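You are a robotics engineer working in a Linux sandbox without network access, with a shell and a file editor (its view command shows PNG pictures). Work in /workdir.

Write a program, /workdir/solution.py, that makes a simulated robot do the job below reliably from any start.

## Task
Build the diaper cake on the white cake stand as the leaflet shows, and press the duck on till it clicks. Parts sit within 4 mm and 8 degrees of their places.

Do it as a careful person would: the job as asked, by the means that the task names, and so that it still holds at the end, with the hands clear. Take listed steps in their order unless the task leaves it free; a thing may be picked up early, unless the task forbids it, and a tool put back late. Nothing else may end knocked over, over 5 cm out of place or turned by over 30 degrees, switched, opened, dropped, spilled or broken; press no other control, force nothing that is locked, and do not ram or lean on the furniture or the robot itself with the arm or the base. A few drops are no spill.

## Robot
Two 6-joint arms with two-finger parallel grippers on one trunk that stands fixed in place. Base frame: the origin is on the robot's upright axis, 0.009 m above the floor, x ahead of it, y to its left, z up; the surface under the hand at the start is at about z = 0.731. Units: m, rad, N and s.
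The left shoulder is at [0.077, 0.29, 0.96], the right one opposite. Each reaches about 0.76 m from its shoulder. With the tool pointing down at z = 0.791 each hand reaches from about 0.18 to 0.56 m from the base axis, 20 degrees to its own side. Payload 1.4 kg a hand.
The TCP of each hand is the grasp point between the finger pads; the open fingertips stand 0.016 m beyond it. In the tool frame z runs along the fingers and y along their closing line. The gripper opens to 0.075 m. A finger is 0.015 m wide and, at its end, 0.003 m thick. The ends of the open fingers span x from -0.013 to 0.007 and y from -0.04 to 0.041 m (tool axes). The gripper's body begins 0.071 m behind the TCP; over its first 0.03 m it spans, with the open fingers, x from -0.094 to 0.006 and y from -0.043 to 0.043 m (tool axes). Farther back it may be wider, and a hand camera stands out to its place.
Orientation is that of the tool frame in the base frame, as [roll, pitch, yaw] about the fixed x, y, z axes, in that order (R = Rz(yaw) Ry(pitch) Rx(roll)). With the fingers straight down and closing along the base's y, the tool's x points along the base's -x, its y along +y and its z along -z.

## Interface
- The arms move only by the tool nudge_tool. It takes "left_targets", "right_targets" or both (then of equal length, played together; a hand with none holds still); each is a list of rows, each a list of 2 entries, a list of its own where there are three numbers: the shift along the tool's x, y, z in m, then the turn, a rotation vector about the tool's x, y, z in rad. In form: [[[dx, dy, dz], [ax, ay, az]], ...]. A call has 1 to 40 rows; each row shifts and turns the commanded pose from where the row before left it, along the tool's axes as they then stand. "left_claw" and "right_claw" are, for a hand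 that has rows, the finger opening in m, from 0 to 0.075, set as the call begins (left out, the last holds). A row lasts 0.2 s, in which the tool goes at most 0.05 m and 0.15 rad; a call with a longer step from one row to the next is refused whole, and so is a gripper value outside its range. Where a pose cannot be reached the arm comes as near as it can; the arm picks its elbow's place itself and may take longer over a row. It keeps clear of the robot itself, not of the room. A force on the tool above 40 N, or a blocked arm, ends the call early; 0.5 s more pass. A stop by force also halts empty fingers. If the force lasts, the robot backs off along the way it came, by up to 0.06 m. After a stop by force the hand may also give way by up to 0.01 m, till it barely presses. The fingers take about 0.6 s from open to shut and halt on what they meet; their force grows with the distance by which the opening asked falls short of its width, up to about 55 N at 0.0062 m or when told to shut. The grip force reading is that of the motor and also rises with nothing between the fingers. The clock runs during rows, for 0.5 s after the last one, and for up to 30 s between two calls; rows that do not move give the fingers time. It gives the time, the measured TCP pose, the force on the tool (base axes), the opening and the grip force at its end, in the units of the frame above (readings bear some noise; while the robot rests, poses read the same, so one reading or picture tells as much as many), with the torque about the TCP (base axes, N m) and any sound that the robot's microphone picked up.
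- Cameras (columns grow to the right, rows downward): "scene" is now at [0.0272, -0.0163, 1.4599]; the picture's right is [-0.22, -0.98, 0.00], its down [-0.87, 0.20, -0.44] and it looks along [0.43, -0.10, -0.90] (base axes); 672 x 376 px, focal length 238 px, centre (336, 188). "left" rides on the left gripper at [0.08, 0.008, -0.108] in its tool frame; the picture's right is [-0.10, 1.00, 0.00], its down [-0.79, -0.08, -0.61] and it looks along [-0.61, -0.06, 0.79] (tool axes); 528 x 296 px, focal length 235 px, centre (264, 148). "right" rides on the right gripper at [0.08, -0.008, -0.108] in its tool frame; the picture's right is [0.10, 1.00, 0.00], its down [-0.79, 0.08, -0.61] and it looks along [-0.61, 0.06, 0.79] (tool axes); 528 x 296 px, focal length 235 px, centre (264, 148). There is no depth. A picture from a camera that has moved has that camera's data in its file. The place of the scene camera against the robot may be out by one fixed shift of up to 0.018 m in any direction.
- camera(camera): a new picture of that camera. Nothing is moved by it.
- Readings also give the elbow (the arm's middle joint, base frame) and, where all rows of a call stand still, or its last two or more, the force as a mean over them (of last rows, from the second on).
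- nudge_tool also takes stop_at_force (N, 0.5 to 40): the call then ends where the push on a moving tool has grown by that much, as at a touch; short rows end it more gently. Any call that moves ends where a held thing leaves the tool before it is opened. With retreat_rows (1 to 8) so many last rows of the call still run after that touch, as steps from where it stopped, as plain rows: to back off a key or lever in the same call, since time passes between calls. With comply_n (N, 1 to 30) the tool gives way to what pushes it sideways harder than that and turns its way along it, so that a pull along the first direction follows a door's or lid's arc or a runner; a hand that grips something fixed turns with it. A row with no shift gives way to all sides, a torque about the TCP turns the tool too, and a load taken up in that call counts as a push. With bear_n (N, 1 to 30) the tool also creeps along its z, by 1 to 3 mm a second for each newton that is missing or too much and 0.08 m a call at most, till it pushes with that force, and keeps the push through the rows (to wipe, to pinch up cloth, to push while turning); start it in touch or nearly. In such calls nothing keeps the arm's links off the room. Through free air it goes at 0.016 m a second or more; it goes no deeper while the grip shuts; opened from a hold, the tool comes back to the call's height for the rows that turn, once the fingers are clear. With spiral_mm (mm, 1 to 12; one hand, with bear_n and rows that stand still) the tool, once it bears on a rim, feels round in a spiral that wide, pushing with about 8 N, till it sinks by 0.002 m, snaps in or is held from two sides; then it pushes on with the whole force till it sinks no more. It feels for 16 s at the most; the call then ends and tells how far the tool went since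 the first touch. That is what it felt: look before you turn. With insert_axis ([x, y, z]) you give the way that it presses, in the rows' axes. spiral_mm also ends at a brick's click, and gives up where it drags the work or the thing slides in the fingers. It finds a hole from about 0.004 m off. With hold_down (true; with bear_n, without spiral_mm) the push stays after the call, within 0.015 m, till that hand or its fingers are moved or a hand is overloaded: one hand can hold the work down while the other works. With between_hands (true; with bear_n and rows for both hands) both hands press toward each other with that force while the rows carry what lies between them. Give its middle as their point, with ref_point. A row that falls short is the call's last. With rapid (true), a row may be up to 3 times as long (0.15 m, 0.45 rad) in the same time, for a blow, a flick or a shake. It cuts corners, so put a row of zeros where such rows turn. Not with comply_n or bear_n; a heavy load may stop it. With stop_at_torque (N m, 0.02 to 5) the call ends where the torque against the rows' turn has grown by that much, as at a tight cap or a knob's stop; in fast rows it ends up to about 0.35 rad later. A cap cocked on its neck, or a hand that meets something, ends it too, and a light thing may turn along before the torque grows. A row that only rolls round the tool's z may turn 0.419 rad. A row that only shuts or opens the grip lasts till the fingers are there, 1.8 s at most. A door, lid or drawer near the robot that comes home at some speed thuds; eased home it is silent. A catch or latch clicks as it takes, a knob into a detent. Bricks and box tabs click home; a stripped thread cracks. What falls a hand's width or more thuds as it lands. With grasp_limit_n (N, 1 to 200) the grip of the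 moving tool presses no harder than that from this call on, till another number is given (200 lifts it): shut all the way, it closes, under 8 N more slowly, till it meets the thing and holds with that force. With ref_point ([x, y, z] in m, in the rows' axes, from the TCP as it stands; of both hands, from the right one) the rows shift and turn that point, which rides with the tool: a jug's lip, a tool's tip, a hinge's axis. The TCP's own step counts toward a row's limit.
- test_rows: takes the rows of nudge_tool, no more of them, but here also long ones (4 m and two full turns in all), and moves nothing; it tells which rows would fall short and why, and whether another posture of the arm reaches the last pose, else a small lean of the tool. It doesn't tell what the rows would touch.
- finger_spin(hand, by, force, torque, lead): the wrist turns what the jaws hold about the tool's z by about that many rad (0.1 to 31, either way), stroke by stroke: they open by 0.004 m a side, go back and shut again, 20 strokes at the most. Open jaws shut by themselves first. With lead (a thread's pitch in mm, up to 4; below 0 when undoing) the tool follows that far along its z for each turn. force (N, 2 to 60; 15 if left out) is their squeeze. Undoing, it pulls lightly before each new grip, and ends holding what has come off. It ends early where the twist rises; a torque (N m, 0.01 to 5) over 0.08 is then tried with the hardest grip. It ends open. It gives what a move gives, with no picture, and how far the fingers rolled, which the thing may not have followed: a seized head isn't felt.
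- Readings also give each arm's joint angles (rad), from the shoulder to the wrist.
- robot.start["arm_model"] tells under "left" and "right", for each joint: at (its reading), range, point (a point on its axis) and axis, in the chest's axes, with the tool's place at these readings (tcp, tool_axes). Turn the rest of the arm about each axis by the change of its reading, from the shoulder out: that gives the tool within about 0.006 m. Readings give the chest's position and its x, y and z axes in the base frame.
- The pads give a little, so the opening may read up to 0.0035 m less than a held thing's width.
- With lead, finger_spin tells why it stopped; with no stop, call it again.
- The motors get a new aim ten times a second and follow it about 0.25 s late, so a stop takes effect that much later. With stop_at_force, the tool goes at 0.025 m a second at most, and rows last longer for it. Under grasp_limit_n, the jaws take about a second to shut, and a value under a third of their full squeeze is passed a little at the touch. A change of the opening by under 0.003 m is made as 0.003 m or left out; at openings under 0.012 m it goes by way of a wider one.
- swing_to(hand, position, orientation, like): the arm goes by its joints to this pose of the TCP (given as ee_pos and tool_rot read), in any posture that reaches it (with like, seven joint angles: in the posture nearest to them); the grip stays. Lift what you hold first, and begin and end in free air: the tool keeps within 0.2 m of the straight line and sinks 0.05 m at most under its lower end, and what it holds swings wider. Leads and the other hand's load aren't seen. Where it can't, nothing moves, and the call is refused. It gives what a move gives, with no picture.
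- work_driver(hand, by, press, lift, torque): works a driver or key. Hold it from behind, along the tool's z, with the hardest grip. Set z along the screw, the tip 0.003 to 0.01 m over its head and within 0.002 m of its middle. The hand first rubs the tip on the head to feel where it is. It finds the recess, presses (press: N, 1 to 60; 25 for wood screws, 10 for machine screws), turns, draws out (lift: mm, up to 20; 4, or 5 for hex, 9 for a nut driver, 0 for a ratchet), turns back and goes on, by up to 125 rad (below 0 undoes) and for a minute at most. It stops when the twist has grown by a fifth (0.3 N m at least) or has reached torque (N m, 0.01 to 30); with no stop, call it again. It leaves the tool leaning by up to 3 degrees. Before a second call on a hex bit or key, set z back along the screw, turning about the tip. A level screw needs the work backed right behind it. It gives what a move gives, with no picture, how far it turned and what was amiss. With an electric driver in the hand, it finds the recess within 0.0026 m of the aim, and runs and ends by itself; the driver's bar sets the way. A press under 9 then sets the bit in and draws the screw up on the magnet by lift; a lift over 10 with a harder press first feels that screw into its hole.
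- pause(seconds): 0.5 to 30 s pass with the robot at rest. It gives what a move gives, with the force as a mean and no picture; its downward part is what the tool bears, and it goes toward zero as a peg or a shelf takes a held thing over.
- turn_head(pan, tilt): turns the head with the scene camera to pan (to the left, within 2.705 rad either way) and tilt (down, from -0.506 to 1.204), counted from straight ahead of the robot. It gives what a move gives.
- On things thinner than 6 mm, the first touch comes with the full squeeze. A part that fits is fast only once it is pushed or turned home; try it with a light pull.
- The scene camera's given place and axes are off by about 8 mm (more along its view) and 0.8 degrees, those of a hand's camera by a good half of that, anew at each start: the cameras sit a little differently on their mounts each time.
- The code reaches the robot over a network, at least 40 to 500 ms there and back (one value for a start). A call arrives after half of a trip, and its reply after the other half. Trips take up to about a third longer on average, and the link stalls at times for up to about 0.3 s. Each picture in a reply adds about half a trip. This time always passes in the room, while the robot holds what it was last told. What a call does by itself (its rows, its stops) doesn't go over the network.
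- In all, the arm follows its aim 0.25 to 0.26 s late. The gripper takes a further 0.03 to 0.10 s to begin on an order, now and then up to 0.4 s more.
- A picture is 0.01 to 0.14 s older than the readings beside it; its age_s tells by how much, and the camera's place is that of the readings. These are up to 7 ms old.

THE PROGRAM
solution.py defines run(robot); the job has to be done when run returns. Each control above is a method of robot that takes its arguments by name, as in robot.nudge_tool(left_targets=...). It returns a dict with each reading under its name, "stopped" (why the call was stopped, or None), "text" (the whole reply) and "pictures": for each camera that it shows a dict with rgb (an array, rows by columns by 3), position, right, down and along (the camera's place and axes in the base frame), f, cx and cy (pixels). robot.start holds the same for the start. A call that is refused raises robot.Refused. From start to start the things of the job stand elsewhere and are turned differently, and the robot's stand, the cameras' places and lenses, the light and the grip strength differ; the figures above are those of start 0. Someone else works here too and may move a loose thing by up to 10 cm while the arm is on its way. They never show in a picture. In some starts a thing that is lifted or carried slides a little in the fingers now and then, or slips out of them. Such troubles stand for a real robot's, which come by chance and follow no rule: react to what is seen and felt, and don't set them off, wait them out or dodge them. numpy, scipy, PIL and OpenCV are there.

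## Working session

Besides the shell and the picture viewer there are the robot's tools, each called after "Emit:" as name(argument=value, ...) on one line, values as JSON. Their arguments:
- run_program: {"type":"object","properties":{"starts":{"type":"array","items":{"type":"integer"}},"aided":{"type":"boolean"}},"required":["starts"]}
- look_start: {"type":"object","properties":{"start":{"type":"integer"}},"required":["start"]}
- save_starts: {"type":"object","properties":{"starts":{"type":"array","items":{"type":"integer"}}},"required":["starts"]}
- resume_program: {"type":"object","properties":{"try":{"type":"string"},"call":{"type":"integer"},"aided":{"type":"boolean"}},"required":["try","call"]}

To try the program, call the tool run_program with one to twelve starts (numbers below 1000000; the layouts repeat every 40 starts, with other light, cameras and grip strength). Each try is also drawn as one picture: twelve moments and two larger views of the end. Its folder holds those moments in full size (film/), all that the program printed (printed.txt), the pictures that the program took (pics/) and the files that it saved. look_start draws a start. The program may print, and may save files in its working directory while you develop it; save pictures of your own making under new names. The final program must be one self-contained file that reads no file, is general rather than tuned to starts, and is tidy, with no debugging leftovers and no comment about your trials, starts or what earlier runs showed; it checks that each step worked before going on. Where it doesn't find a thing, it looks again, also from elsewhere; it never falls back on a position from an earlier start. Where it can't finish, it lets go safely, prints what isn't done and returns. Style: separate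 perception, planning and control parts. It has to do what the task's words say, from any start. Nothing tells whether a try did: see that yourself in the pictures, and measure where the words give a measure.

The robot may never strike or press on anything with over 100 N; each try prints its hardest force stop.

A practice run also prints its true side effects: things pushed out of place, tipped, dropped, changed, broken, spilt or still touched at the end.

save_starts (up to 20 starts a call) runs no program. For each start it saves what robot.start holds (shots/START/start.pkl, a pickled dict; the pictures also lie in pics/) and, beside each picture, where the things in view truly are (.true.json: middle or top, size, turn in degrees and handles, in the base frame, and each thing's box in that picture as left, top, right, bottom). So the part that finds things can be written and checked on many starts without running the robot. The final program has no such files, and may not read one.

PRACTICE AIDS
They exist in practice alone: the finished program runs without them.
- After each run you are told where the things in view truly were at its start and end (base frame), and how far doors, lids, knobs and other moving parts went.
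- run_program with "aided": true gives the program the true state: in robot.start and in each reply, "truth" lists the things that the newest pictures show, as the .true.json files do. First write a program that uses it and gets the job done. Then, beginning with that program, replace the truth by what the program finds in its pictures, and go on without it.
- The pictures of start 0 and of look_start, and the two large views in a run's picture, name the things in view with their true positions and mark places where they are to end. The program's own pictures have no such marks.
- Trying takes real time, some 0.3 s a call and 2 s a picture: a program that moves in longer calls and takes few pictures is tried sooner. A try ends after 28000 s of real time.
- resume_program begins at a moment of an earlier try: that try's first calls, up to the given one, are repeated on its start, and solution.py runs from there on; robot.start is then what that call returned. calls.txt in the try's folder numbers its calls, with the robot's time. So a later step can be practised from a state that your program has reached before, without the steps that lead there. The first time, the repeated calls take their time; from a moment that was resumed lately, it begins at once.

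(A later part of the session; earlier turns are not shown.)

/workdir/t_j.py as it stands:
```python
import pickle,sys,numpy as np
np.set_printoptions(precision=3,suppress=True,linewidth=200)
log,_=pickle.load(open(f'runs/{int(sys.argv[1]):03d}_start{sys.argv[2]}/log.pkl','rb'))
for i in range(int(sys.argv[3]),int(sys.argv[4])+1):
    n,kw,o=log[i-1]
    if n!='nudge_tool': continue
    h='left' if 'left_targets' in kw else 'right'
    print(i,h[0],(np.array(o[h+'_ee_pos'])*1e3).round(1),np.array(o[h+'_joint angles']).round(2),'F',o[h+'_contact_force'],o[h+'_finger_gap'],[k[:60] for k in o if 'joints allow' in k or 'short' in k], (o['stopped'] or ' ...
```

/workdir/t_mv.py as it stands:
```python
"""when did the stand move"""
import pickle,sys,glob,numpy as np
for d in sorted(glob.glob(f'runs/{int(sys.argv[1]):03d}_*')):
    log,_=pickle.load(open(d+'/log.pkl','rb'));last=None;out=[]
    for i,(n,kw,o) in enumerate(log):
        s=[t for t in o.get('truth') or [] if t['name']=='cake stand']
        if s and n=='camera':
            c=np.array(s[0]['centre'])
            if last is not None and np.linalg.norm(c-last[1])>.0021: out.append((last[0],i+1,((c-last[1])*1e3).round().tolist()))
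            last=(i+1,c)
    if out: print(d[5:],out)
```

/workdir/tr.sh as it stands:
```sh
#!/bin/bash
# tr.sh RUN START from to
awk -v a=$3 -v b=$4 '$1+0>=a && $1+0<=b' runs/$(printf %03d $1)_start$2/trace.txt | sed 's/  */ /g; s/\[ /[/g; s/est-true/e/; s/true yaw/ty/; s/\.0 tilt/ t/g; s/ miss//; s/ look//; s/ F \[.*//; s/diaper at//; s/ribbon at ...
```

Emit:
run_program(starts=[82,94,101,102,104,109,81,83,89,91,92,93], aided=true)

```text
start 82: the program ran to its end; ended at 1168 s after 630 calls; force stops 0; side effects: none; picture: runs/025_start82/film.png
truly, at the start (base frame, m): cake stand middle [0.536, -0.124, 0.852], turned -98.0 degrees; ribbon band middle [0.672, 0.167, 0.77], turned -37.0 degrees; cake tier middle [0.5, -0.376, 0.769], turned -120.0 degrees; diaper roll middle [0.519, 0.045, 0.789], turned 26.0 degrees; diaper roll middle [0.397, 0.013, 0.789], turned 48.0 degrees; diaper roll middle [0.314, -0.105, 0.789], turned -141.0 degrees; diaper roll middle [0.41, 0.13, 0.789], turned -107.0 degrees; diaper roll middle [0.535, 0.238, 0.789], turned -149.0 degrees; diaper roll middle [0.706, 0.004, 0.789], turned -58.0 degrees; diaper roll middle [0.478, 0.307, 0.789], turned -95.0 degrees; terry roll middle [0.513, -0.566, 0.789], turned -12.0 degrees; terry roll middle [0.318, -0.285, 0.789], turned 165.0 degrees; terry roll middle [0.375, -0.149, 0.789], turned 176.0 degrees; terry roll middle [0.247, -0.497, 0.789], turned -2.0 degrees; duck topper middle [0.351, -0.395, 0.763], turned 90.0 degrees
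truly, at the end (base frame, m): cake stand middle [0.536, -0.124, 0.852], turned -98.0 degrees; ribbon band middle [0.538, -0.122, 0.786], turned 137.0 degrees; cake tier middle [0.537, -0.123, 0.875], turned 137.0 degrees; diaper roll middle [0.502, -0.159, 0.81], turned 171.0 degrees; diaper roll middle [0.552, -0.078, 0.81], turned -164.0 degrees; diaper roll middle [0.486, -0.118, 0.81], turned -120.0 degrees; diaper roll middle [0.509, -0.083, 0.81], turned -117.0 degrees; terry roll middle [0.567, -0.122, 0.899], turned 29.0 degrees; terry roll middle [0.534, -0.093, 0.899], turned 169.0 degrees; terry roll middle [0.538, -0.155, 0.899], turned -161.0 degrees; terry roll middle [0.507, -0.125, 0.899], turned 75.0 degrees; duck topper middle [0.536, -0.123, 0.979], turned 138.0 degrees
Setback: the ribbon band is no longer where it was
The cake is built and the duck has clicked.

start 94: the program ran to its end; ended at 1075 s after 517 calls; force stops 0; side effects: none; picture: runs/025_start94/film.png
truly, at the start (base frame, m): cake stand middle [0.473, 0.15, 0.846], turned -77.0 degrees; ribbon band middle [0.508, 0.467, 0.764], turned -72.0 degrees; cake tier middle [0.719, 0.056, 0.763], turned -46.0 degrees; diaper roll middle [0.501, 0.339, 0.784], turned -77.0 degrees; diaper roll middle [0.29, 0.405, 0.784], turned -151.0 degrees; diaper roll middle [0.299, 0.332, 0.784], turned 175.0 degrees; diaper roll middle [0.358, 0.272, 0.784], turned 132.0 degrees; diaper roll middle [0.397, 0.361, 0.784], turned 51.0 degrees; diaper roll middle [0.354, 0.452, 0.784], turned -109.0 degrees; diaper roll middle [0.237, 0.569, 0.784], turned -148.0 degrees; terry roll middle [0.334, 0.04, 0.784], turned -150.0 degrees; terry roll middle [0.658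, -0.18, 0.784], turned 59.0 degrees; terry roll middle [0.622, -0.314, 0.784], turned -146.0 degrees; terry roll middle [0.533, 0.011, 0.784], turned -5.0 degrees; duck topper middle [0.47, -0.23, 0.758], turned 93.0 degrees
truly, at the end (base frame, m): cake stand middle [0.473, 0.153, 0.846], turned -77.0 degrees; ribbon band middle [0.475, 0.156, 0.78], turned 125.0 degrees; cake tier middle [0.473, 0.153, 0.869], turned 124.0 degrees; diaper roll middle [0.522, 0.163, 0.805], turned 161.0 degrees; diaper roll middle [0.468, 0.103, 0.805], turned 131.0 degrees; diaper roll middle [0.431, 0.127, 0.805], turned 75.0 degrees; diaper roll middle [0.496, 0.197, 0.805], turned -58.0 degrees; diaper roll middle [0.454, 0.199, 0.805], turned -143.0 degrees; diaper roll middle [0.423, 0.167, 0.805], turned 148.0 degrees; terry roll middle [0.482, 0.36, 0.784], turned -101.0 degrees; terry roll middle [0.658, -0.18, 0.784], turned 59.0 degrees; terry roll middle [0.622, -0.314, 0.784], turned -146.0 degrees; terry roll middle [0.533, 0.011, 0.784], turned -5.0 degrees; duck topper middle [0.47, -0.23, 0.758], turned 93.0 degrees; wide purple spool middle [0.236, 0.75, 0.776], turned 13.0 degrees; wide pink spool middle [0.22, 0.816, 0.776], turned 13.0 degrees
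Setback: the left arm did not get there: out of reach
Setback: the left arm did not get there: out of reach
Setback: matmul: Input operand 1 does not have enough dimensions (has 0, gufunc core with signature (n?,k),(k,m?)->(n?,m?) requires 1)
Setback: matmul: Input operand 1 does not have enough dimensions (has 0, gufunc core with signature (n?,k),(k,m?)->(n?,m?) requires 1)
Setback: matmul: Input operand 1 does not have enough dimensions (has 0, gufunc core with signature (n?,k),(k,m?)->(n?,m?) requires 1)
Setback: matmul: Input operand 1 does not have enough dimensions (has 0, gufunc core with signature (n?,k),(k,m?)->(n?,m?) requires 1)
Setback: matmul: Input operand 1 does not have enough dimensions (has 0, gufunc core with signature (n?,k),(k,m?)->(n?,m?) requires 1)
Not done: ribbon band: 1 of 1 not in place; diaper roll: 7 of 7 not in place; cake tier: 1 of 1 not in place; terry roll: 4 of 4 not in place; duck topper: 1 of 1 not in place; the duck has not clicked

start 101: the program ran to its end; ended at 1478 s after 866 calls; force stops 0; side effects: none; picture: runs/025_start101/film.png
truly, at the start (base frame, m): cake stand middle [0.574, -0.078, 0.837], turned -74.0 degrees; ribbon band middle [0.571, 0.134, 0.754], turned 9.0 degrees; cake tier middle [0.767, -0.27, 0.753], turned 59.0 degrees; diaper roll middle [0.459, -0.273, 0.774], turned -146.0 degrees; diaper roll middle [0.372, -0.034, 0.774], turned 87.0 degrees; diaper roll middle [0.415, 0.203, 0.774], turned 122.0 degrees; diaper roll middle [0.375, 0.278, 0.774], turned -10.0 degrees; diaper roll middle [0.454, 0.075, 0.774], turned -28.0 degrees; diaper roll middle [0.595, 0.306, 0.774], turned -87.0 degrees; diaper roll middle [0.359, 0.117, 0.774], turned 119.0 degrees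; terry roll middle [0.535, -0.247, 0.774], turned -54.0 degrees; terry roll middle [0.582, -0.454, 0.774], turned -83.0 degrees; terry roll middle [0.561, -0.331, 0.774], turned 56.0 degrees; terry roll middle [0.502, -0.428, 0.774], turned -175.0 degrees; duck topper middle [0.785, -0.423, 0.748], turned 155.0 degrees; wide purple spool middle [0.332, 0.55, 0.766], turned 12.0 degrees
truly, at the end (base frame, m): cake stand middle [0.574, -0.078, 0.837], turned -74.0 degrees; ribbon band middle [0.576, -0.079, 0.77], turned 49.0 degrees; cake tier middle [0.575, -0.079, 0.859], turned 50.0 degrees; diaper roll middle [0.537, -0.047, 0.795], turned -124.0 degrees; diaper roll middle [0.551, -0.121, 0.795], turned 67.0 degrees; diaper roll middle [0.576, -0.029, 0.795], turned -34.0 degrees; diaper roll middle [0.526, -0.087, 0.795], turned -33.0 degrees; terry roll middle [0.573, -0.046, 0.884], turned 1.0 degrees; terry roll middle [0.577, -0.108, 0.884], turned 113.0 degrees; terry roll middle [0.544, -0.081, 0.884], turned -157.0 degrees; duck topper middle [0.575, -0.077, 0.964], turned 50.0 degrees; wide purple spool middle [0.332, 0.55, 0.766], turned 12.0 degrees; wide pink spool middle [0.319, 0.617, 0.766], turned 12.0 degrees; wide teal spool middle [0.305, 0.683, 0.766], turned 12.0 degrees; spool rest middle [0.312, 0.65, 0.738], turned -78.0 degrees; wide cream spool middle [0.291, 0.749, 0.766], turned 12.0 degrees
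The cake is built and the duck has clicked.

start 102: the program ran to its end; ended at 1441 s after 849 calls; force stops 0; side effects: none; picture: runs/025_start102/film.png
truly, at the start (base frame, m): cake stand middle [0.598, 0.037, 0.839], turned 168.0 degrees; ribbon band middle [0.647, 0.28, 0.757], turned 22.0 degrees; cake tier middle [0.612, -0.216, 0.756], turned 104.0 degrees; diaper roll middle [0.487, 0.237, 0.776], turned -94.0 degrees; diaper roll middle [0.396, 0.04, 0.776], turned -140.0 degrees; diaper roll middle [0.381, 0.333, 0.776], turned -56.0 degrees; diaper roll middle [0.397, 0.226, 0.776], turned 127.0 degrees; diaper roll middle [0.594, 0.501, 0.776], turned 93.0 degrees; diaper roll middle [0.397, 0.157, 0.776], turned -96.0 degrees; diaper roll middle [0.457, 0.362, 0.776], turned -78.0 degrees; terry roll middle [0.414, -0.258, 0.776], turned 93.0 degrees; terry roll middle [0.483, -0.129, 0.776], turned 8.0 degrees; terry roll middle [0.567, -0.375, 0.776], turned -41.0 degrees; terry roll middle [0.475, -0.245, 0.776], turned -12.0 degrees; duck topper middle [0.717, -0.357, 0.751], turned 158.0 degrees
truly, at the end (base frame, m): cake stand middle [0.6, 0.036, 0.839], turned 168.0 degrees; ribbon band middle [0.601, 0.034, 0.773], turned 35.0 degrees; cake tier middle [0.601, 0.036, 0.862], turned 38.0 degrees; diaper roll middle [0.565, -0.002, 0.797], turned -178.0 degrees; diaper roll middle [0.571, 0.076, 0.797], turned -84.0 degrees; diaper roll middle [0.607, -0.012, 0.797], turned 92.0 degrees; diaper roll middle [0.55, 0.037, 0.797], turned 14.0 degrees; terry roll middle [0.571, 0.043, 0.886], turned 97.0 degrees; terry roll middle [0.596, 0.007, 0.886], turned 13.0 degrees; terry roll middle [0.606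, 0.066, 0.886], turned 88.0 degrees; duck topper middle [0.601, 0.037, 0.966], turned 34.0 degrees; wide purple spool middle [0.436, 0.698, 0.768], turned 3.0 degrees
The cake is built and the duck has clicked.

start 104: the program ran to its end; ended at 1365 s after 739 calls; force stops 0; side effects: none; picture: runs/025_start104/film.png
truly, at the start (base frame, m): cake stand middle [0.553, 0.123, 0.849], turned -83.0 degrees; ribbon band middle [0.582, 0.472, 0.766], turned -95.0 degrees; cake tier middle [0.751, -0.062, 0.765], turned 177.0 degrees; diaper roll middle [0.37, 0.071, 0.786], turned -113.0 degrees; diaper roll middle [0.31, 0.42, 0.786], turned 125.0 degrees; diaper roll middle [0.492, 0.312, 0.786], turned 13.0 degrees; diaper roll middle [0.385, 0.345, 0.786], turned -6.0 degrees; diaper roll middle [0.44, 0.43, 0.786], turned 147.0 degrees; diaper roll middle [0.347, 0.158, 0.786], turned -148.0 degrees; diaper roll middle [0.332, 0.559, 0.786], turned -39.0 degrees; terry roll middle [0.437, -0.25, 0.786], turned -65.0 degrees; terry roll middle [0.647, -0.213, 0.786], turned 79.0 degrees; terry roll middle [0.584, -0.265, 0.786], turned 158.0 degrees; terry roll middle [0.415, -0.056, 0.786], turned 63.0 degrees; duck topper middle [0.544, -0.045, 0.76], turned 52.0 degrees
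truly, at the end (base frame, m): cake stand middle [0.553, 0.123, 0.849], turned -83.0 degrees; ribbon band middle [0.554, 0.124, 0.782], turned 136.0 degrees; cake tier middle [0.554, 0.124, 0.871], turned 138.0 degrees; diaper roll middle [0.524, 0.163, 0.807], turned -176.0 degrees; diaper roll middle [0.56, 0.075, 0.807], turned 40.0 degrees; diaper roll middle [0.519, 0.087, 0.807], turned 120.0 degrees; diaper roll middle [0.504, 0.127, 0.807], turned -125.0 degrees; terry roll middle [0.552, 0.155, 0.896], turned -66.0 degrees; terry roll middle [0.523, 0.123, 0.896], turned 74.0 degrees; terry roll middle [0.554, 0.092, 0.896], turned -163.0 degrees; terry roll middle [0.584, 0.124, 0.896], turned 99.0 degrees; duck topper middle [0.552, 0.124, 0.976], turned 140.0 degrees; wide purple spool middle [0.327, 0.754, 0.778], turned 9.0 degrees; wide pink spool middle [0.317, 0.821, 0.778], turned 9.0 degrees
The cake is built and the duck has clicked.

start 109: the program ran to its end; ended at 1210 s after 758 calls; force stops 0; side effects: none; picture: runs/025_start109/film.png
truly, at the start (base frame, m): cake stand middle [0.388, -0.167, 0.841], turned -105.0 degrees; ribbon band middle [0.483, 0.054, 0.759], turned -99.0 degrees; cake tier middle [0.539, -0.419, 0.758], turned -135.0 degrees; diaper roll middle [0.245, -0.092, 0.778], turned 65.0 degrees; diaper roll middle [0.304, 0.213, 0.778], turned 95.0 degrees; diaper roll middle [0.53, 0.221, 0.778], turned -81.0 degrees; diaper roll middle [0.245, 0.071, 0.778], turned -143.0 degrees; diaper roll middle [0.4, 0.226, 0.778], turned -96.0 degrees; diaper roll middle [0.318, 0.019, 0.778], turned 27.0 degrees; diaper roll middle [0.379, 0.298, 0.778], turned -22.0 degrees; terry roll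 middle [0.208, -0.304, 0.778], turned 20.0 degrees; terry roll middle [0.217, -0.22, 0.778], turned -134.0 degrees; terry roll middle [0.194, -0.425, 0.778], turned 54.0 degrees; terry roll middle [0.38, -0.353, 0.778], turned 90.0 degrees; duck topper middle [0.368, -0.491, 0.752], turned 100.0 degrees
truly, at the end (base frame, m): cake stand middle [0.388, -0.167, 0.841], turned -105.0 degrees; ribbon band middle [0.39, -0.167, 0.775], turned 71.0 degrees; cake tier middle [0.389, -0.167, 0.864], turned 70.0 degrees; diaper roll middle [0.339, -0.15, 0.799], turned 121.0 degrees; diaper roll middle [0.413, -0.125, 0.799], turned -18.0 degrees; diaper roll middle [0.344, -0.191, 0.799], turned -87.0 degrees; diaper roll middle [0.38, -0.217, 0.799], turned -78.0 degrees; diaper roll middle [0.371, -0.121, 0.799], turned -96.0 degrees; terry roll middle [0.36, -0.179, 0.888], turned 3.0 degrees; terry roll middle [0.375, -0.139, 0.888], turned 17.0 degrees; terry roll middle [0.4, -0.194, 0.888], turned -24.0 degrees; terry roll middle [0.415, -0.154, 0.888], turned 119.0 degrees; duck topper middle [0.388, -0.166, 0.968], turned 69.0 degrees; wide purple spool middle [0.386, 0.485, 0.77], turned -9.0 degrees; wide pink spool middle [0.397, 0.552, 0.77], turned -9.0 degrees; wide teal spool middle [0.407, 0.619, 0.77], turned -9.0 degrees
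Setback: the duck topper did not lie well in the hand
Setback: the duck topper did not lie well in the hand
The cake is built and the duck has clicked.

start 81: the program ran to its end; ended at 1277 s after 816 calls; force stops 0; side effects: none; picture: runs/025_start81/film.png
truly, at the start (base frame, m): cake stand middle [0.56, -0.015, 0.845], turned -72.0 degrees; ribbon band middle [0.591, 0.233, 0.763], turned -90.0 degrees; cake tier middle [0.649, -0.324, 0.762], turned -20.0 degrees; diaper roll middle [0.445, 0.155, 0.782], turned -96.0 degrees; diaper roll middle [0.378, 0.317, 0.782], turned 145.0 degrees; diaper roll middle [0.385, -0.157, 0.782], turned 137.0 degrees; diaper roll middle [0.342, 0.113, 0.782], turned -92.0 degrees; diaper roll middle [0.513, 0.386, 0.782], turned -113.0 degrees; diaper roll middle [0.389, 0.049, 0.782], turned -21.0 degrees; diaper roll middle [0.357, 0.199, 0.782], turned -138.0 degrees; terry roll middle [0.434, -0.399, 0.782], turned -80.0 degrees; terry roll middle [0.549, -0.192, 0.782], turned 36.0 degrees; terry roll middle [0.477, -0.228, 0.782], turned 88.0 degrees; terry roll middle [0.46, -0.299, 0.782], turned -87.0 degrees; duck topper middle [0.383, -0.255, 0.757], turned 59.0 degrees; wide purple spool middle [0.341, 0.615, 0.774], turned 8.0 degrees
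truly, at the end (base frame, m): cake stand middle [0.558, -0.013, 0.845], turned -72.0 degrees; ribbon band middle [0.558, -0.011, 0.779], turned 155.0 degrees; cake tier middle [0.558, -0.013, 0.868], turned 156.0 degrees; diaper roll middle [0.51, -0.027, 0.803], turned -97.0 degrees; diaper roll middle [0.517, 0.015, 0.803], turned -125.0 degrees; diaper roll middle [0.555, 0.036, 0.803], turned -172.0 degrees; diaper roll middle [0.538, -0.06, 0.803], turned -44.0 degrees; terry roll middle [0.529, -0.025, 0.892], turned -45.0 degrees; terry roll middle [0.586, -0.001, 0.892], turned 57.0 degrees; terry roll middle [0.569, -0.042, 0.892], turned 176.0 degrees; terry roll middle [0.546, 0.015, 0.892], turned -70.0 degrees; duck topper middle [0.557, -0.012, 0.972], turned 158.0 degrees; wide purple spool middle [0.341, 0.615, 0.774], turned 8.0 degrees; wide pink spool middle [0.332, 0.682, 0.774], turned 8.0 degrees; wide teal spool middle [0.323, 0.749, 0.774], turned 8.0 degrees; spool rest middle [0.327, 0.716, 0.747], turned -82.0 degrees
The cake is built and the duck has clicked.

start 83: the program ran to its end; ended at 1201 s after 699 calls; force stops 0; side effects: none; picture: runs/025_start83/film.png
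truly, at the start (base frame, m): cake stand middle [0.466, -0.084, 0.85], turned -77.0 degrees; ribbon band middle [0.492, 0.135, 0.768], turned 94.0 degrees; cake tier middle [0.596, -0.261, 0.767], turned -88.0 degrees; diaper roll middle [0.638, -0.012, 0.788], turned 37.0 degrees; diaper roll middle [0.311, -0.049, 0.788], turned 80.0 degrees; diaper roll middle [0.345, -0.181, 0.788], turned 107.0 degrees; diaper roll middle [0.318, 0.231, 0.788], turned -12.0 degrees; diaper roll middle [0.278, 0.122, 0.788], turned -97.0 degrees; diaper roll middle [0.404, 0.267, 0.788], turned -125.0 degrees; diaper roll middle [0.224, 0.24, 0.788], turned -162.0 degrees; terry roll middle [0.648, -0.415, 0.788], turned -175.0 degrees; terry roll middle [0.414, -0.383, 0.788], turned -165.0 degrees; terry roll middle [0.445, -0.555, 0.788], turned -68.0 degrees; terry roll middle [0.466, -0.453, 0.788], turned -132.0 degrees; duck topper middle [0.56, -0.433, 0.762], turned 59.0 degrees
truly, at the end (base frame, m): cake stand middle [0.466, -0.084, 0.85], turned -77.0 degrees; ribbon band middle [0.468, -0.085, 0.784], turned 73.0 degrees; cake tier middle [0.466, -0.083, 0.873], turned 74.0 degrees; diaper roll middle [0.424, -0.112, 0.809], turned -3.0 degrees; diaper roll middle [0.417, -0.071, 0.809], turned -140.0 degrees; diaper roll middle [0.448, -0.038, 0.809], turned -144.0 degrees; diaper roll middle [0.462, -0.135, 0.809], turned -164.0 degrees; terry roll middle [0.481, -0.109, 0.898], turned -84.0 degrees; terry roll middle [0.439, -0.098, 0.898], turned -124.0 degrees; terry roll middle [0.494, -0.068, 0.898], turned -8.0 degrees; terry roll middle [0.452, -0.057, 0.898], turned -135.0 degrees; duck topper middle [0.466, -0.083, 0.977], turned 72.0 degrees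; wide purple spool middle [0.219, 0.54, 0.78], turned 13.0 degrees; wide pink spool middle [0.204, 0.606, 0.78], turned 13.0 degrees; wide teal spool middle [0.189, 0.672, 0.78], turned 13.0 degrees; narrow yellow spool middle [0.342, 0.562, 0.78], turned 13.0 degrees
The cake is built and the duck has clicked.

start 89: the program ran to its end; ended at 1025 s after 648 calls; force stops 0; side effects: none; picture: runs/025_start89/film.png
truly, at the start (base frame, m): cake stand middle [0.508, -0.153, 0.835], turned -12.0 degrees; ribbon band middle [0.652, 0.057, 0.753], turned -88.0 degrees; cake tier middle [0.586, -0.387, 0.752], turned -9.0 degrees; diaper roll middle [0.677, -0.268, 0.773], turned -156.0 degrees; diaper roll middle [0.584, 0.263, 0.773], turned -33.0 degrees; diaper roll middle [0.487, 0.301, 0.773], turned 23.0 degrees; diaper roll middle [0.368, -0.045, 0.773], turned -121.0 degrees; diaper roll middle [0.502, 0.154, 0.773], turned 154.0 degrees; diaper roll middle [0.432, 0.091, 0.773], turned -67.0 degrees; diaper roll middle [0.587, 0.354, 0.773], turned 14.0 degrees; terry roll middle [0.476, -0.371, 0.773], turned -96.0 degrees; terry roll middle [0.394, -0.306, 0.773], turned -72.0 degrees; terry roll middle [0.325, -0.399, 0.773], turned -43.0 degrees; terry roll middle [0.479, -0.001, 0.773], turned 171.0 degrees; duck topper middle [0.387, -0.502, 0.747], turned -148.0 degrees; wide purple spool middle [0.537, 0.519, 0.765], turned -9.0 degrees
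truly, at the end (base frame, m): cake stand middle [0.508, -0.154, 0.835], turned -12.0 degrees; ribbon band middle [0.509, -0.155, 0.769], turned 43.0 degrees; cake tier middle [0.509, -0.154, 0.858], turned 41.0 degrees; diaper roll middle [0.516, -0.104, 0.794], turned -87.0 degrees; diaper roll middle [0.459, -0.156, 0.794], turned -58.0 degrees; diaper roll middle [0.482, -0.194, 0.794], turned 112.0 degrees; diaper roll middle [0.476, -0.114, 0.794], turned 3.0 degrees; terry roll middle [0.508, -0.184, 0.883], turned -27.0 degrees; terry roll middle [0.511, -0.123, 0.883], turned -72.0 degrees; terry roll middle [0.478, -0.153, 0.883], turned -29.0 degrees; duck topper middle [0.509, -0.153, 0.963], turned 43.0 degrees
The cake is built and the duck has clicked.

start 91: the program ran to its end; ended at 1299 s after 705 calls; force stops 0; side effects: none; picture: runs/025_start91/film.png
truly, at the start (base frame, m): cake stand middle [0.575, -0.056, 0.851], turned 92.0 degrees; ribbon band middle [0.607, 0.211, 0.769], turned -90.0 degrees; cake tier middle [0.678, -0.27, 0.768], turned -32.0 degrees; diaper roll middle [0.569, 0.344, 0.788], turned -58.0 degrees; diaper roll middle [0.399, -0.015, 0.788], turned -166.0 degrees; diaper roll middle [0.371, 0.359, 0.788], turned 90.0 degrees; diaper roll middle [0.406, 0.058, 0.788], turned -62.0 degrees; diaper roll middle [0.483, 0.093, 0.788], turned -51.0 degrees; diaper roll middle [0.472, 0.225, 0.788], turned -56.0 degrees; diaper roll middle [0.38, 0.132, 0.788], turned -101.0 degrees; terry roll middle [0.389, -0.257, 0.788], turned -25.0 degrees; terry roll middle [0.411, -0.161, 0.788], turned -99.0 degrees; terry roll middle [0.484, -0.301, 0.788], turned 170.0 degrees; terry roll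 middle [0.462, -0.38, 0.788], turned -160.0 degrees; duck topper middle [0.575, -0.426, 0.762], turned 54.0 degrees
truly, at the end (base frame, m): cake stand middle [0.575, -0.056, 0.851], turned 92.0 degrees; ribbon band middle [0.577, -0.054, 0.785], turned 140.0 degrees; cake tier middle [0.576, -0.056, 0.874], turned 143.0 degrees; diaper roll middle [0.527, -0.055, 0.809], turned 42.0 degrees; diaper roll middle [0.544, -0.094, 0.809], turned -101.0 degrees; diaper roll middle [0.586, -0.009, 0.809], turned -64.0 degrees; diaper roll middle [0.544, -0.017, 0.809], turned -55.0 degrees; terry roll middle [0.545, -0.06, 0.898], turned -51.0 degrees; terry roll middle [0.572, -0.025, 0.898], turned -88.0 degrees; terry roll middle [0.607, -0.052, 0.898], turned -176.0 degrees; terry roll middle [0.579, -0.086, 0.898], turned -80.0 degrees; duck topper middle [0.574, -0.055, 0.978], turned 145.0 degrees; wide purple spool middle [0.442, 0.639, 0.78], turned 0.0 degrees; wide pink spool middle [0.442, 0.706, 0.78], turned 0.0 degrees
The cake is built and the duck has clicked.

start 92: the program ran to its end; ended at 1249 s after 645 calls; force stops 0; side effects: none; picture: runs/025_start92/film.png
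truly, at the start (base frame, m): cake stand middle [0.439, -0.117, 0.849], turned -103.0 degrees; ribbon band middle [0.562, 0.15, 0.767], turned -119.0 degrees; cake tier middle [0.518, -0.363, 0.766], turned -82.0 degrees; diaper roll middle [0.249, -0.258, 0.787], turned 38.0 degrees; diaper roll middle [0.506, 0.408, 0.787], turned 62.0 degrees; diaper roll middle [0.382, 0.042, 0.787], turned 176.0 degrees; diaper roll middle [0.373, 0.162, 0.787], turned 14.0 degrees; diaper roll middle [0.307, 0.098, 0.787], turned -175.0 degrees; diaper roll middle [0.69, 0.282, 0.787], turned -19.0 degrees; diaper roll middle [0.534, 0.309, 0.787], turned 156.0 degrees; terry roll middle [0.637, -0.02, 0.787], turned 173.0 degrees; terry roll middle [0.602, -0.081, 0.787], turned -77.0 degrees; terry roll middle [0.358, -0.302, 0.787], turned -153.0 degrees; terry roll middle [0.266, -0.427, 0.787], turned 5.0 degrees; duck topper middle [0.409, -0.508, 0.761], turned 16.0 degrees; wide purple spool middle [0.499, 0.569, 0.779], turned -13.0 degrees
truly, at the end (base frame, m): cake stand middle [0.439, -0.117, 0.849], turned -103.0 degrees; ribbon band middle [0.442, -0.115, 0.783], turned 135.0 degrees; cake tier middle [0.44, -0.116, 0.872], turned 135.0 degrees; diaper roll middle [0.403, -0.151, 0.808], turned -48.0 degrees; diaper roll middle [0.412, -0.076, 0.808], turned 33.0 degrees; diaper roll middle [0.39, -0.112, 0.808], turned 159.0 degrees; diaper roll middle [0.455, -0.071, 0.808], turned 85.0 degrees; terry roll middle [0.411, -0.117, 0.897], turned -156.0 degrees; terry roll middle [0.439, -0.148, 0.897], turned -69.0 degrees; terry roll middle [0.44, -0.086, 0.897], turned -82.0 degrees; terry roll middle [0.47, -0.117, 0.897], turned 46.0 degrees; duck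 topper middle [0.439, -0.116, 0.976], turned 136.0 degrees; wide purple spool middle [0.499, 0.569, 0.779], turned -13.0 degrees; wide pink spool middle [0.514, 0.635, 0.779], turned -13.0 degrees
The cake is built and the duck has clicked.

start 93: the program ran to its end; ended at 1393 s after 695 calls; force stops 0; side effects: none; picture: runs/025_start93/film.png
truly, at the start (base frame, m): cake stand middle [0.426, -0.142, 0.845], turned -100.0 degrees; ribbon band middle [0.583, 0.121, 0.763], turned 142.0 degrees; cake tier middle [0.631, -0.292, 0.762], turned -162.0 degrees; diaper roll middle [0.342, 0.196, 0.783], turned -26.0 degrees; diaper roll middle [0.417, 0.108, 0.783], turned -73.0 degrees; diaper roll middle [0.538, 0.357, 0.783], turned -112.0 degrees; diaper roll middle [0.297, -0.016, 0.783], turned -26.0 degrees; diaper roll middle [0.444, 0.265, 0.783], turned 94.0 degrees; diaper roll middle [0.391, 0.359, 0.783], turned -163.0 degrees; diaper roll middle [0.42, 0.191, 0.783], turned 24.0 degrees; terry roll middle [0.611, -0.066, 0.783], turned 70.0 degrees; terry roll middle [0.315, -0.294, 0.783], turned 163.0 degrees; terry roll middle [0.269, -0.108, 0.783], turned -45.0 degrees; duck topper middle [0.441, -0.372, 0.757], turned -123.0 degrees; wide purple spool middle [0.512, 0.555, 0.775], turned -15.0 degrees; wide pink spool middle [0.53, 0.62, 0.775], turned -15.0 degrees
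truly, at the end (base frame, m): cake stand middle [0.426, -0.142, 0.845], turned -100.0 degrees; ribbon band middle [0.427, -0.144, 0.779], turned 45.0 degrees; cake tier middle [0.427, -0.143, 0.868], turned 49.0 degrees; diaper roll middle [0.399, -0.185, 0.804], turned -72.0 degrees; diaper roll middle [0.388, -0.108, 0.804], turned 139.0 degrees; diaper roll middle [0.377, -0.149, 0.804], turned 75.0 degrees; diaper roll middle [0.429, -0.092, 0.804], turned 137.0 degrees; terry roll middle [0.394, -0.144, 0.893], turned 17.0 degrees; terry roll middle [0.425, -0.112, 0.893], turned 169.0 degrees; terry roll middle [0.457, -0.141, 0.893], turned -93.0 degrees; terry roll middle [0.427, -0.172, 0.893], turned -56.0 degrees; duck topper middle [0.427, -0.142, 0.973], turned 47.0 degrees; wide purple spool middle [0.512, 0.555, 0.775], turned -15.0 degrees
The cake is built and the duck has clicked.
```

```bash
cd /workdir && python score.py 25; python t_mv.py 25; grep -nE "FAILED|!!|PICK.*(tier|terry)" runs/025_start94/trace.txt | cut -c1-330 | head -12; grep -A14 Traceback runs/025_start94/trace.txt | head -40 | cut -c1-150
```

```text
81 diapers [0.5 2.  1.  0.5 1.1 0.8 1.4] terry [0.4 0.7 0.8 0.7] (by band's turn max 3.1) tilt 0 band 1.5/0/-2° tier 1.0/0/-1° duck 0.8/0/1° snap
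82 diapers [0.8 0.6 1.7 1.1 1.6 1.8 0.7] terry [1.2 1.2 1.2 2. ] (by band's turn max 2.2) tilt 0 band 0.2/0/0° tier 0.4/0/0° duck 0.7/0/2° snap
83 diapers [1.4 1.1 0.9 1.3 1.7 0.7 1.6] terry [2.3 0.8 1.4 0.8] (by band's turn max 2.4) tilt 0 band 0.9/0/-0° tier 1.6/0/0° duck 0.4/0/-2° snap
89 diapers [1.  1.1 1.5 1.1 1.  2.8 3.1] terry [2.  1.2 1.2 0.8] (by band's turn max 4.1) tilt 0 band 1.6/0/1° tier 0.8/0/-1° duck 0.7/1/1° snap
91 diapers [0.8 0.9 1.5 1.9 0.8 1.4 0.1] terry [1.  0.4 1.3 1. ] (by band's turn max 2.1) tilt 0 band 0.3/0/-1° tier 0.9/0/2° duck 0.7/0/4° snap
92 diapers [1.  0.5 1.3 1.2 1.4 0.9 1. ] terry [3.  0.1 0.9 0.1] (by band's turn max 3.0) tilt 0 band 0.9/0/0° tier 0.4/0/0° duck 0.7/0/1° snap
93 diapers [1.7 0.6 0.2 2.  1.7 0.3 1. ] terry [1.4 1.  0.1 1. ] (by band's turn max 3.1) tilt 0 band 1.1/0/-2° tier 0.4/0/2° duck 0.7/1/0° snap
94 diapers [2.3 1.8 2.2 3.  1.2 0.1 2.3] terry [] (by band's turn max 2.8) tilt 0 band 1.4/0/-0° tier 1.0/0/-1° duck 383.7/-215/-32° NO SNAP
101 diapers [1.8 1.5 1.3 1.6 1.  0.7 0.9] terry [1.7 0.7 1.2 1.2] (by band's turn max 1.7) tilt 0 band 1.0/-1/-0° tier 0.4/-1/1° duck 0.7/0/1° snap
102 diapers [0.6 0.9 0.3 2.1 0.7 1.6 1.9] terry [2.3 0.6 2.  0.9] (by band's turn max 2.2) tilt 0 band 0.9/0/-0° tier 0.9/0/3° duck 0.7/0/-1° snap
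104 diapers [0.3 1.5 0.5 1.6 1.2 0.4 0.6] terry [1.  1.5 0.1 0.1] (by band's turn max 2.4) tilt 0 band 1.6/-1/-1° tier 0.4/-1/1° duck 0.7/0/3° snap
109 diapers [0.7 2.5 2.4 1.8 2.1 1.6 2. ] terry [0.9 0.3 1.5 1.2] (by band's turn max 3.4) tilt 0 band 1.3/0/2° tier 0.3/0/0° duck 0.4/0/-0° snap
025_start102 [(527, 543, [3.0, -1.0, 0.0])]
025_start81 [(147, 150, [-2.0, 1.0, 0.0])]
025_start94 [(478, 484, [0.0, 3.0, 0.0])]
342:385 PICK left cake tier [708.  70.  22.] pitch 52 q [-0.2  1.4  0.6  0.3  0.1  0.1] t=911 cpu=87
370:417 PICK left cake tier [506. 379.  22.] pitch 30 q [0.3 0.9 1.4 0.6 0.5 1. ] t=965 cpu=90
411:462 PICK left terry roll [344.  42.  42.] pitch 30 q [-0.8  0.3  2.2  0.1 -0.  -0.1] t=1056 cpu=93
428:479    !! {'left hand out of reach, approached as far as the arm can': 'row 4 (row 4: the arm would meet the other arm; short by 0.01 m and 0.0 rad)'}
429:479 FAILED the left arm did not get there: out of reach
430:480    !! {'left hand out of reach, approached as far as the arm can': 'row 2 (row 2: the arm would meet the other arm; short by 0.003 m and 0.0 rad)'}
431:480 FAILED the left arm did not get there: out of reach
432:480 FAILED the right arm finds no way back
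433:481    !! {'left hand out of reach, approached as far as the arm can': 'row 3 (row 3: the arm would meet the other arm; short by 0.008 m and 0.0 rad)'}
434:481 FAILED the left arm did not get there: out of reach
454:499 FAILED Traceback (most recent call last):
489:503 FAILED Traceback (most recent call last):
499 FAILED Traceback (most recent call last):
  File "solution.py", line 2421, in work
    try: _work(b)
         ~~~~~^^^
  File "solution.py", line 2290, in work
    self.take_stock()
    ~~~~~~~~~~~~~~~^^
  File "solution.py", line 1935, in take_stock
    world.search(world.look(arm.side))
    ~~~~~~~~~~~~^^^^^^^^^^^^^^^^^^^^^^
  File "solution.py", line 2379, in g
    out = f(self, *a, **k)
  File "solution.py", line 1114, in search
    merits = [close and self.merit(view, part, pose) for _, pose in found]
                        ~~~~~~~~~~^^^^^^^^^^^^^^^^^^
--
503 FAILED Traceback (most recent call last):
  File "solution.py", line 2421, in work
    try: _work(b)
         ~~~~~^^^
  File "solution.py", line 2290, in work
    self.take_stock()
    ~~~~~~~~~~~~~~~^^
  File "solution.py", line 1935, in take_stock
    world.search(world.look(arm.side))
    ~~~~~~~~~~~~^^^^^^^^^^^^^^^^^^^^^^
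  File "solution.py", line 2379, in g
    out = f(self, *a, **k)
  File "solution.py", line 1114, in search
    merits = [close and self.merit(view, part, pose) for _, pose in found]
                        ~~~~~~~~~~^^^^^^^^^^^^^^^^^^
--
507 FAILED Traceback (most recent call last):
  File "solution.py", line 2421, in work
    try: _work(b)
         ~~~~~^^^
  File "solution.py", line 2290, in work
    self.take_stock()
    ~~~~~~~~~~~~~~~^^
  File "solution.py", line 1935, in take_stock
```

```bash
cd /workdir && ./tr.sh 25 94 462 499 | cut -c1-230; python t_j.py 25 94 472 483 | cut -c1-110; sed -n 470,488p runs/025_start94/trace.txt | cut -c1-150
```

```text
462 left all 553 0.94 part 135 0.95  [-0.9 -0.5 127.6] yaw 126 tilt 0.0 e [-0. 0. -0.4] ty 124 t 0
462 BOW True  [-0.9 -0.5 127.6] yaw 124 tilt 0.0 e [-0. 0. -0.4] ty 124 t 0
462 PICK left terry roll [344. 42. 42.] pitch 30 q [-0.8 0.3 2.2 0.1 -0. -0.1] t=1056 cpu=93
464 scene all 218 0.97 part 10 1.00  [-139.1 -111.6 42.2] yaw 1 tilt 0.0 e [-0.1 -1.6 -0.8] ty -150 t 0
465 left all 536 0.98 part 118 0.99  [-139.3 -110.9 42.2] yaw 1 tilt 0.0 e [-0.3 -0.9 -0.8] ty -150 t 0
466 glide [-1.1 -0.1 -0.2] z 104
466 settle [-1.1 -0.1 -0.2]
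467 glide [-1. -0.2 -0.7] z 94
468 glide [-1.8 0.4 -0. ] z 84
469 glide [-0.1 -0.9 0.6] z 79
470 glide [0.5 0.6 -0.6] z 76
470 settle [0.5 0.6 -0.6]
471 grip (0, 15) 0.0414 13.2
472 glide [0.1 -0.6 0.4] z 104
473 left all 549 0.99 part 157 1.00  [-138.7 -110.3 72.2] yaw 1 tilt 1.2 e [-0.7 -1.3 -0.8] ty -150 t 1
473 PLACE cake [30.5 -5.4 110. ] yaw -10
476 scene all 179 0.89 part 8 1.00  [189.2 110.3 207.6] yaw 21 tilt 0.3 e [138.2 119.3 -1.4] ty -130 t 0
477 left all 307 0.97 part 158 0.97  [189.5 110.4 208.3] yaw 21 tilt 0.4 e [138.5 119.4 -0.7] ty -130 t 0
478 right all 43 0.74 part 36 0.69  [189.3 111.7 208.4] yaw 21 tilt 0.4 e [138.3 120.7 -0.6] ty -130 t 0
479 !! {'left hand out of reach, approached as far as the arm can': 'row 4 (row 4: the arm would meet the other arm; short by 0.01 m and 0.0 rad)'}
479 FAILED the left arm did not get there: out of reach
480 !! {'left hand out of reach, approached as far as the arm can': 'row 2 (row 2: the arm would meet the other arm; short by 0.003 m and 0.0 rad)'}
480 FAILED the left arm did not get there: out of reach
480 FAILED the right arm finds no way back
481 !! {'left hand out of reach, approached as far as the arm can': 'row 3 (row 3: the arm would meet the other arm; short by 0.008 m and 0.0 rad)'}
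481 FAILED the left arm did not get there: out of reach
484 scene all 504 0.48 part 13 0.92  [-153.4 486.2 280. ] yaw 99 tilt 1.5 e [136.6 124.2 -1. ] ty -52 t 2
484 GONE [('ribbon band', [0.34, 0.03, 0.04], [0.44, 763.42, 0.07, 0.91]), ('cake tier', [0.34, 0.03, 0.13], [0.94, 1643.32, 0.14, 0.86]), ('diaper roll', [0.3, 0.05, 0.0
484 scene all 0 0.00 
484 PLACE table [490. 360. 0.] yaw 50
486 left all 158 1.00 part 158 1.00  [148. 320.3 78.8] yaw 49 tilt 0.8 e [136. 122.3 -1.2] ty -102 t 1
487 glide [0.2 3.9 -2.3] z 87
488 settle [-0.6 3.5 -3.3]
489 glide [-0.1 2.3 1.2] z 78
490 glide [-0.5 1.8 0.2] z 75
491 grip (np.float64(0.066),) 0.0664 0.0
492 glide [0.7 0.4 -8.7] z 101
493 glide [0.4 0.3 -3.2] z 122
494 left all 129 1.00 part 129 1.00  [144.6 328.7 42.2] yaw 50 tilt 0.0 e [135.6 121.7 -0.8] ty -101 t 0
494 RELEASED misfit 0.50  [144.6 328.7 42.2] yaw 50 tilt 0.0 e [135.6 121.7 -0.8] ty -101 t 0
497 left all 252 0.60 part 0 0.00  [144.9 328.9 42.2] yaw 50 tilt 0.0 e [135.9 121.9 -0.8] ty -101 t 0
497 GONE [('terry roll', [0.54, 0.01, 0.04], [1.0, 1500.77, 0.02, 0.48])]
497 left all 0 0.00 
499 left all 215 0.54 part 6 1.00  [144.8 329.5 42.2] yaw 50 tilt 0.0 e [135.8 122.5 -0.8] ty -101 t 0
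499 GONE [('cake stand', [0.34, 0.03, 0.1], [0.79, 6879.42, 0.45, 0.52]), ('diaper roll', [0.39, 0.04, 0.06], [0.58, 1482.64, 0.2, 0.8]), ('diaper roll', [0.37, 0.08, 0.0
499 FAILED Traceback (most recent call last):
472 l [332.2  46.1 844.8] [0.74 0.24 0.   2.16 0.23 1.58 0.08] F [0.0, -0.7, -3.5] 0.0414 ["left joints allow 
474 l [520.7 143.6 980.2] [ 0.32  0.54  0.    1.18  0.91  1.56 -0.  ] F [1.8, -0.1, -0.5] 0.0414 ["left joints
475 r [ 306.8   88.7 1024.2] [1.19 0.29 0.   1.49 0.71 2.27 0.65] F [-1.1, -5.6, -3.2] 0.075 ["right joints al
479 l [420.4  46.6 991.8] [0.64 0.35 0.   1.41 0.88 1.7  0.26] F [4.8, -3.2, 1.2] 0.0414 ["left joints allow a
480 l [ 411.5   45.7 1003.8] [0.65 0.29 0.   1.44 0.87 1.7  0.28] F [3.4, -0.7, 1.4] 0.0414 ["left joints allo
481 l [ 454.6   47.6 1009.2] [0.59 0.45 0.   1.21 0.96 1.68 0.23] F [-5.1, 4.0, -3.7] 0.0414 ["left joints all
482 r [ 182.  -511.5 1052.4] [-1.05 -0.4   0.    1.9   1.1   1.57 -0.  ] F [1.7, -0.2, 1.5] 0.075 ["right join
483 l [ 186.5  507.8 1053.5] [-1.01 -0.41  0.    1.91  1.09  1.6   0.02] F [1.8, -0.3, -0.9] 0.0414 ["left joi
    self.adopt(part, pose)
    ~~~~~~~~~~^^^^^^^^^^^^
  File "solution.py", line 1045, in adopt
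    if part.lost_at and length((pose - part.lost_at.pose)[:3, 3]) < .8 * part.kind.radius:
                                       ^^^^^^^^^^^^^^^^^
  File "solution.py", line 1470, in pose
    return self.local if self.stand is None else self.stand.pose @ self.local
                                                 ^^^^^^^^^^^^^^^
  File "solution.py", line 428, in pose
    return self.local if self.holder is None else self.holder.tool @ self.local
           ^^^^^^^^^^
  File "solution.py", line 424, in local
    return displaced(self.pivot, self.belief.mean[self.slot]) @ inverse(self.pivot) @ self.anchor
           ~~~~~~~~~~~~~~~~~~~~~~~~~~~~~~~~~~~~~~~~~~~~~~~~~~~~~~~~~~~~~~~~~~~~~~~~~^~~~~~~~~~~~~
ValueError: matmul: Input operand 1 does not have enough dimensions (has 0, gufunc core with signature (n?,k),(k,m?)->(n?,m?) requires 1)

501   GONE [('ribbon band', [0.54, -0.02, 0.02], [1.0, 792.17, 0.0, 0.91]), ('diaper roll', [0.38, 0.0, 0.06], [1.0, 328.54, 0.0, 1.0])]
501   look scene all 0 0.00 
503   look left all 160 0.68 part 0 0.00 
```

```bash
cd /workdir && python ov.py 25 94 1 2 476 && python - <<'EOF'
import cv2
im=cv2.imread('/workdir/v/a.png');print(im.shape);cv2.imwrite('/workdir/v/a.png',im[100:650,300:1100])
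EOF
sed -n '/^def fit_outlines/,/^def presence/p' src/p1_see.py
```

```text
(752, 1344, 3)
def fit_outlines(belief, view, camera, parts, limit):
    """Corrects the belief by one view. camera() gives the camera's pose and its effect matrix.
    Returns, for each part, how many of its edges were expected and the share that was there."""
    prior, spread = belief.mean.copy(), belief.cov
    roughness = np.array([part.kind.roughness for part in parts])
    for narrowing in (1, .7, .45, .25, .12, .05, 0):
        view.pose, camera_effect = camera()
        edges = Edges(view, [(part.kind, part.pose) for part in parts])
        if len(edges.owner) < 5:
            belief.mean = prior
            return {part: (0, 0.0) for part in parts}
        gradient, slopes = edges.gradient(), np.zeros((len(edges.owner), len(prior)))
        for i in np.unique(edges.owner):
            slopes[edges.owner == i] = gradient[edges.owner == i] @ (parts[i].effect() - camera_effect)
        noise = np.hypot(.3, roughness[edges.owner] * view.focal / edges.depth)
        doubt = narrowing * np.minimum(3 * np.sqrt(abs(np.sum(slopes @ spread * slopes, 1))), limit)
        offsets, seen = edges.find(np.maximum(doubt, 1.5 + 1.5 * noise))
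        crowd = 1 + np.bincount(edges.owner, seen)[edges.owner] / 25
        trust = seen * np.where(edges.bold, 1, .5 / (1 + (doubt / 4) ** 2)) / (crowd * (noise ** 2 + (doubt / 8) ** 2))
        before, left = belief.mean, offsets
        for softness in (2, 1.4, 1, 1):
            weight = trust / (1 + (left / (softness * np.maximum(2 * noise, .4 * doubt))) ** 2) ** 2
            weighted = slopes.T * weight
            cov = np.linalg.solve(np.eye(len(prior)) + spread @ (weighted @ slopes), spread)
            belief.mean = prior + cov @ (weighted @ (offsets + slopes @ (before - prior)))
            left = offsets - slopes @ (belief.mean - before)
        if doubt.max() < 2.5:
            break
    belief.cov, view.pose = (cov + cov.T) / 2, camera()[0]
    there = seen & (abs(left) < .6 + 2 * noise)
    blended = ~there & edges.filled() & (edges.colours.max(1) == WHITE)  # the backdrop may be pale, too
    worth = edges.bold * np.where(blended, .3, 1)
    expected, matched = (np.bincount(edges.owner, counts, len(parts)) for counts in (worth, worth * there))
    return {part: (int(n), hits / max(n, 1)) for part, n, hits in zip(parts, expected, matched)}


def borne_out(support, parts):
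    """How many edges of these parts were expected, and the share of them that was there."""
    edges, shares = np.reshape([support.get(part, (0, 0)) for part in parts], (-1, 2)).T
    return edges.sum(), edges @ shares / max(edges.sum(), 1)


def presence(view, shape, shapes):
```

View /workdir/v/a.png

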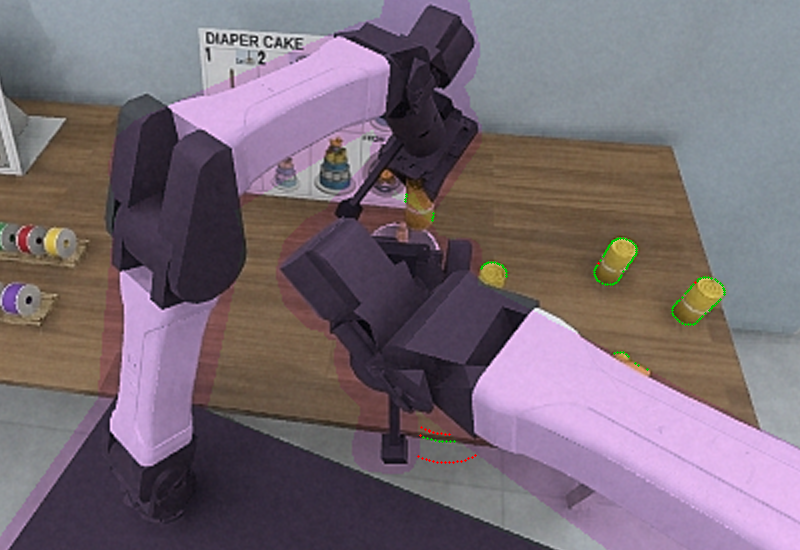

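```bash
cd /workdir && for r in 19 20 21 22 23; do python t_mv.py $r 2>&1 | cut -c1-200; done; sed -n '/^class Part/,/^class View/p' src/p1_see.py | head -75; python - <<'EOF'
import glob,re,numpy as np
R=[]
for f in sorted(glob.glob('/workdir/runs/02[1-5]_*/trace.txt')):
    for l in open(f):
        m=re.match(r'(\d+)\s+look (\w+) all (\d+) (\S+)',l)
        if m and int(m.group(3))>60 and float(m.group(4))<.72: R.append(f"{f[14:17]}.{f.split('start')[1].split('/')[0]}:{m.group(1)}{m.group(2)[0]} {m.group(3)} {m.group(4)}")
print(len(R),' | '.join(R))
EOF
```

```text
020_start25 [(31, 50, [2.0, -5.0, 0.0])]
021_start14 [(337, 343, [-8.0, 1.0, 0.0])]
021_start28 [(487, 503, [2.0, -2.0, 0.0])]
class Part:
    """A part, with its pose in the world or, while held, in the holder's tool frame."""

    def __init__(self, belief, kind):
        self.belief, self.kind = belief, kind
        self.slot = belief.new_slot(np.zeros(6))
        self.anchor = self.pivot = self.holder = None
        self.seat = None  # its place in the cake, while it is there
        self.lost_at = None  # the seat at which it went missing
        self.oriented = kind not in RINGS  # a ring's yaw is known only once its bow is seen
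        self.inspected = False  # whether a ring's bow has been looked for since it was set down
        self.placings = 0

    def lose(self):
        self.lost_at = self.seat or self.lost_at
        self.anchor = self.holder = self.seat = None
        self.oriented, self.inspected = self.kind not in RINGS, False

    def put(self, pose, spread=0.0, holder=None):
        self.anchor, self.holder = pose if holder is None else inverse(holder.tool) @ pose, holder
        self.pivot = shift(*pose[:3] @ [0, 0, self.kind.height / 2, 1]) if holder is None else np.eye(4)
        self.belief.restart(self.slot, spread)

    def loosen(self, spread):
        self.belief.loosen([self.slot], spread)

    @property
    def local(self):
        return displaced(self.pivot, self.belief.mean[self.slot]) @ inverse(self.pivot) @ self.anchor

    @property
    def pose(self):
        return self.local if self.holder is None else self.holder.tool @ self.local

    @property
    def middle(self):
        return self.pose[:3] @ [0, 0, self.kind.height / 2, 1]

    @property
    def doubt(self):
        """How it can have moved unnoticed: between the pads, or on its support."""
        if self.holder:
            return np.array([.006, .0005, .006, .02, .15, .02]) if self.kind is not DUCK else all_ways(.004, .15)
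        if self.seat:
            return on_table(.0007 if self.kind in PEGGED else .004, .15 * (self.kind is DUCK))
        return on_table(.012, .15 * (self.pose[Z, Z] < .9 or self.kind is DUCK))

    def effect(self):
        if self.holder is None:
            return self.belief.effect(self.slot, self.middle)
        tool = self.holder.tool
        return self.holder.effect() + self.belief.effect(self.slot, tool[:3, 3], tool[:3, :3])


def soft_step(value):
    return 0.5 + 0.5 * np.tanh(value / 2)


def sample(image, pixels):
    pixels = pixels.astype(np.float32)
    return cv2.remap(image, pixels[..., 0], pixels[..., 1], cv2.INTER_LINEAR, borderMode=cv2.BORDER_REPLICATE)


def classify(rgb, balance):
    """How much each pixel looks like wood, white, blue, yellow and orange. A picture that shows much
    of the table, the warmest large surface, renews its camera's colour balance."""
    red, green, blue = cv2.split(cv2.GaussianBlur(rgb, (0, 0), .7))
    warmth, tint = (red - blue) / (red + blue + 10), (green - red) / (green + red + 10)
    hue = (warmth - tint) * (abs(warmth + 2 * tint - .04) < .11) * (red > 70)
    table = (hue > .06) & (abs(hue - (.32 - balance @ [1, -1] if balance.any() else np.percentile(hue, 94))) < .11)
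    if table.mean() > .1:
        balance[:] = .225 - np.median(warmth[table]), -.095 - np.median(tint[table])
    warmth, tint = warmth + balance[0], tint + balance[1]
    warm = soft_step((warmth - tint - .18) / .025)
    cold = soft_step((tint - warmth - .2) / .03) * soft_step((blue - 55) / 6)
26 022.18:411r 170 0.02 | 022.29:635r 583 0.65 | 022.29:669r 359 0.65 | 022.29:692r 362 0.65 | 022.29:705r 493 0.66 | 022.29:720r 368 0.63 | 022.29:741r 465 0.59 | 022.29:756r 502 0.67 | 022.29:763r 502 0.67 | 022.33:23r 73 0.64 | 023.2:345l 68 0.61 | 023.2:386l 64 0.00 | 023.2:395l 62 0.00 | 023.2:404l 61 0.00 | 023.33:23r 66 0.71 | 024.54:752r 100 0.09 | 024.54:766s 168 0.69 | 024.57:757r 145 0.37 | 025.92:331s 185 0.66 | 025.94:484s 504 0.48 | 025.94:497l 252 0.60 | 025.94:499l 215 0.54 | 025.94:503l 160 0.68 | 025.94:507l 177 0.32 | 025.94:511l 220 0.53 | 025.94:515l 216 0.45
```

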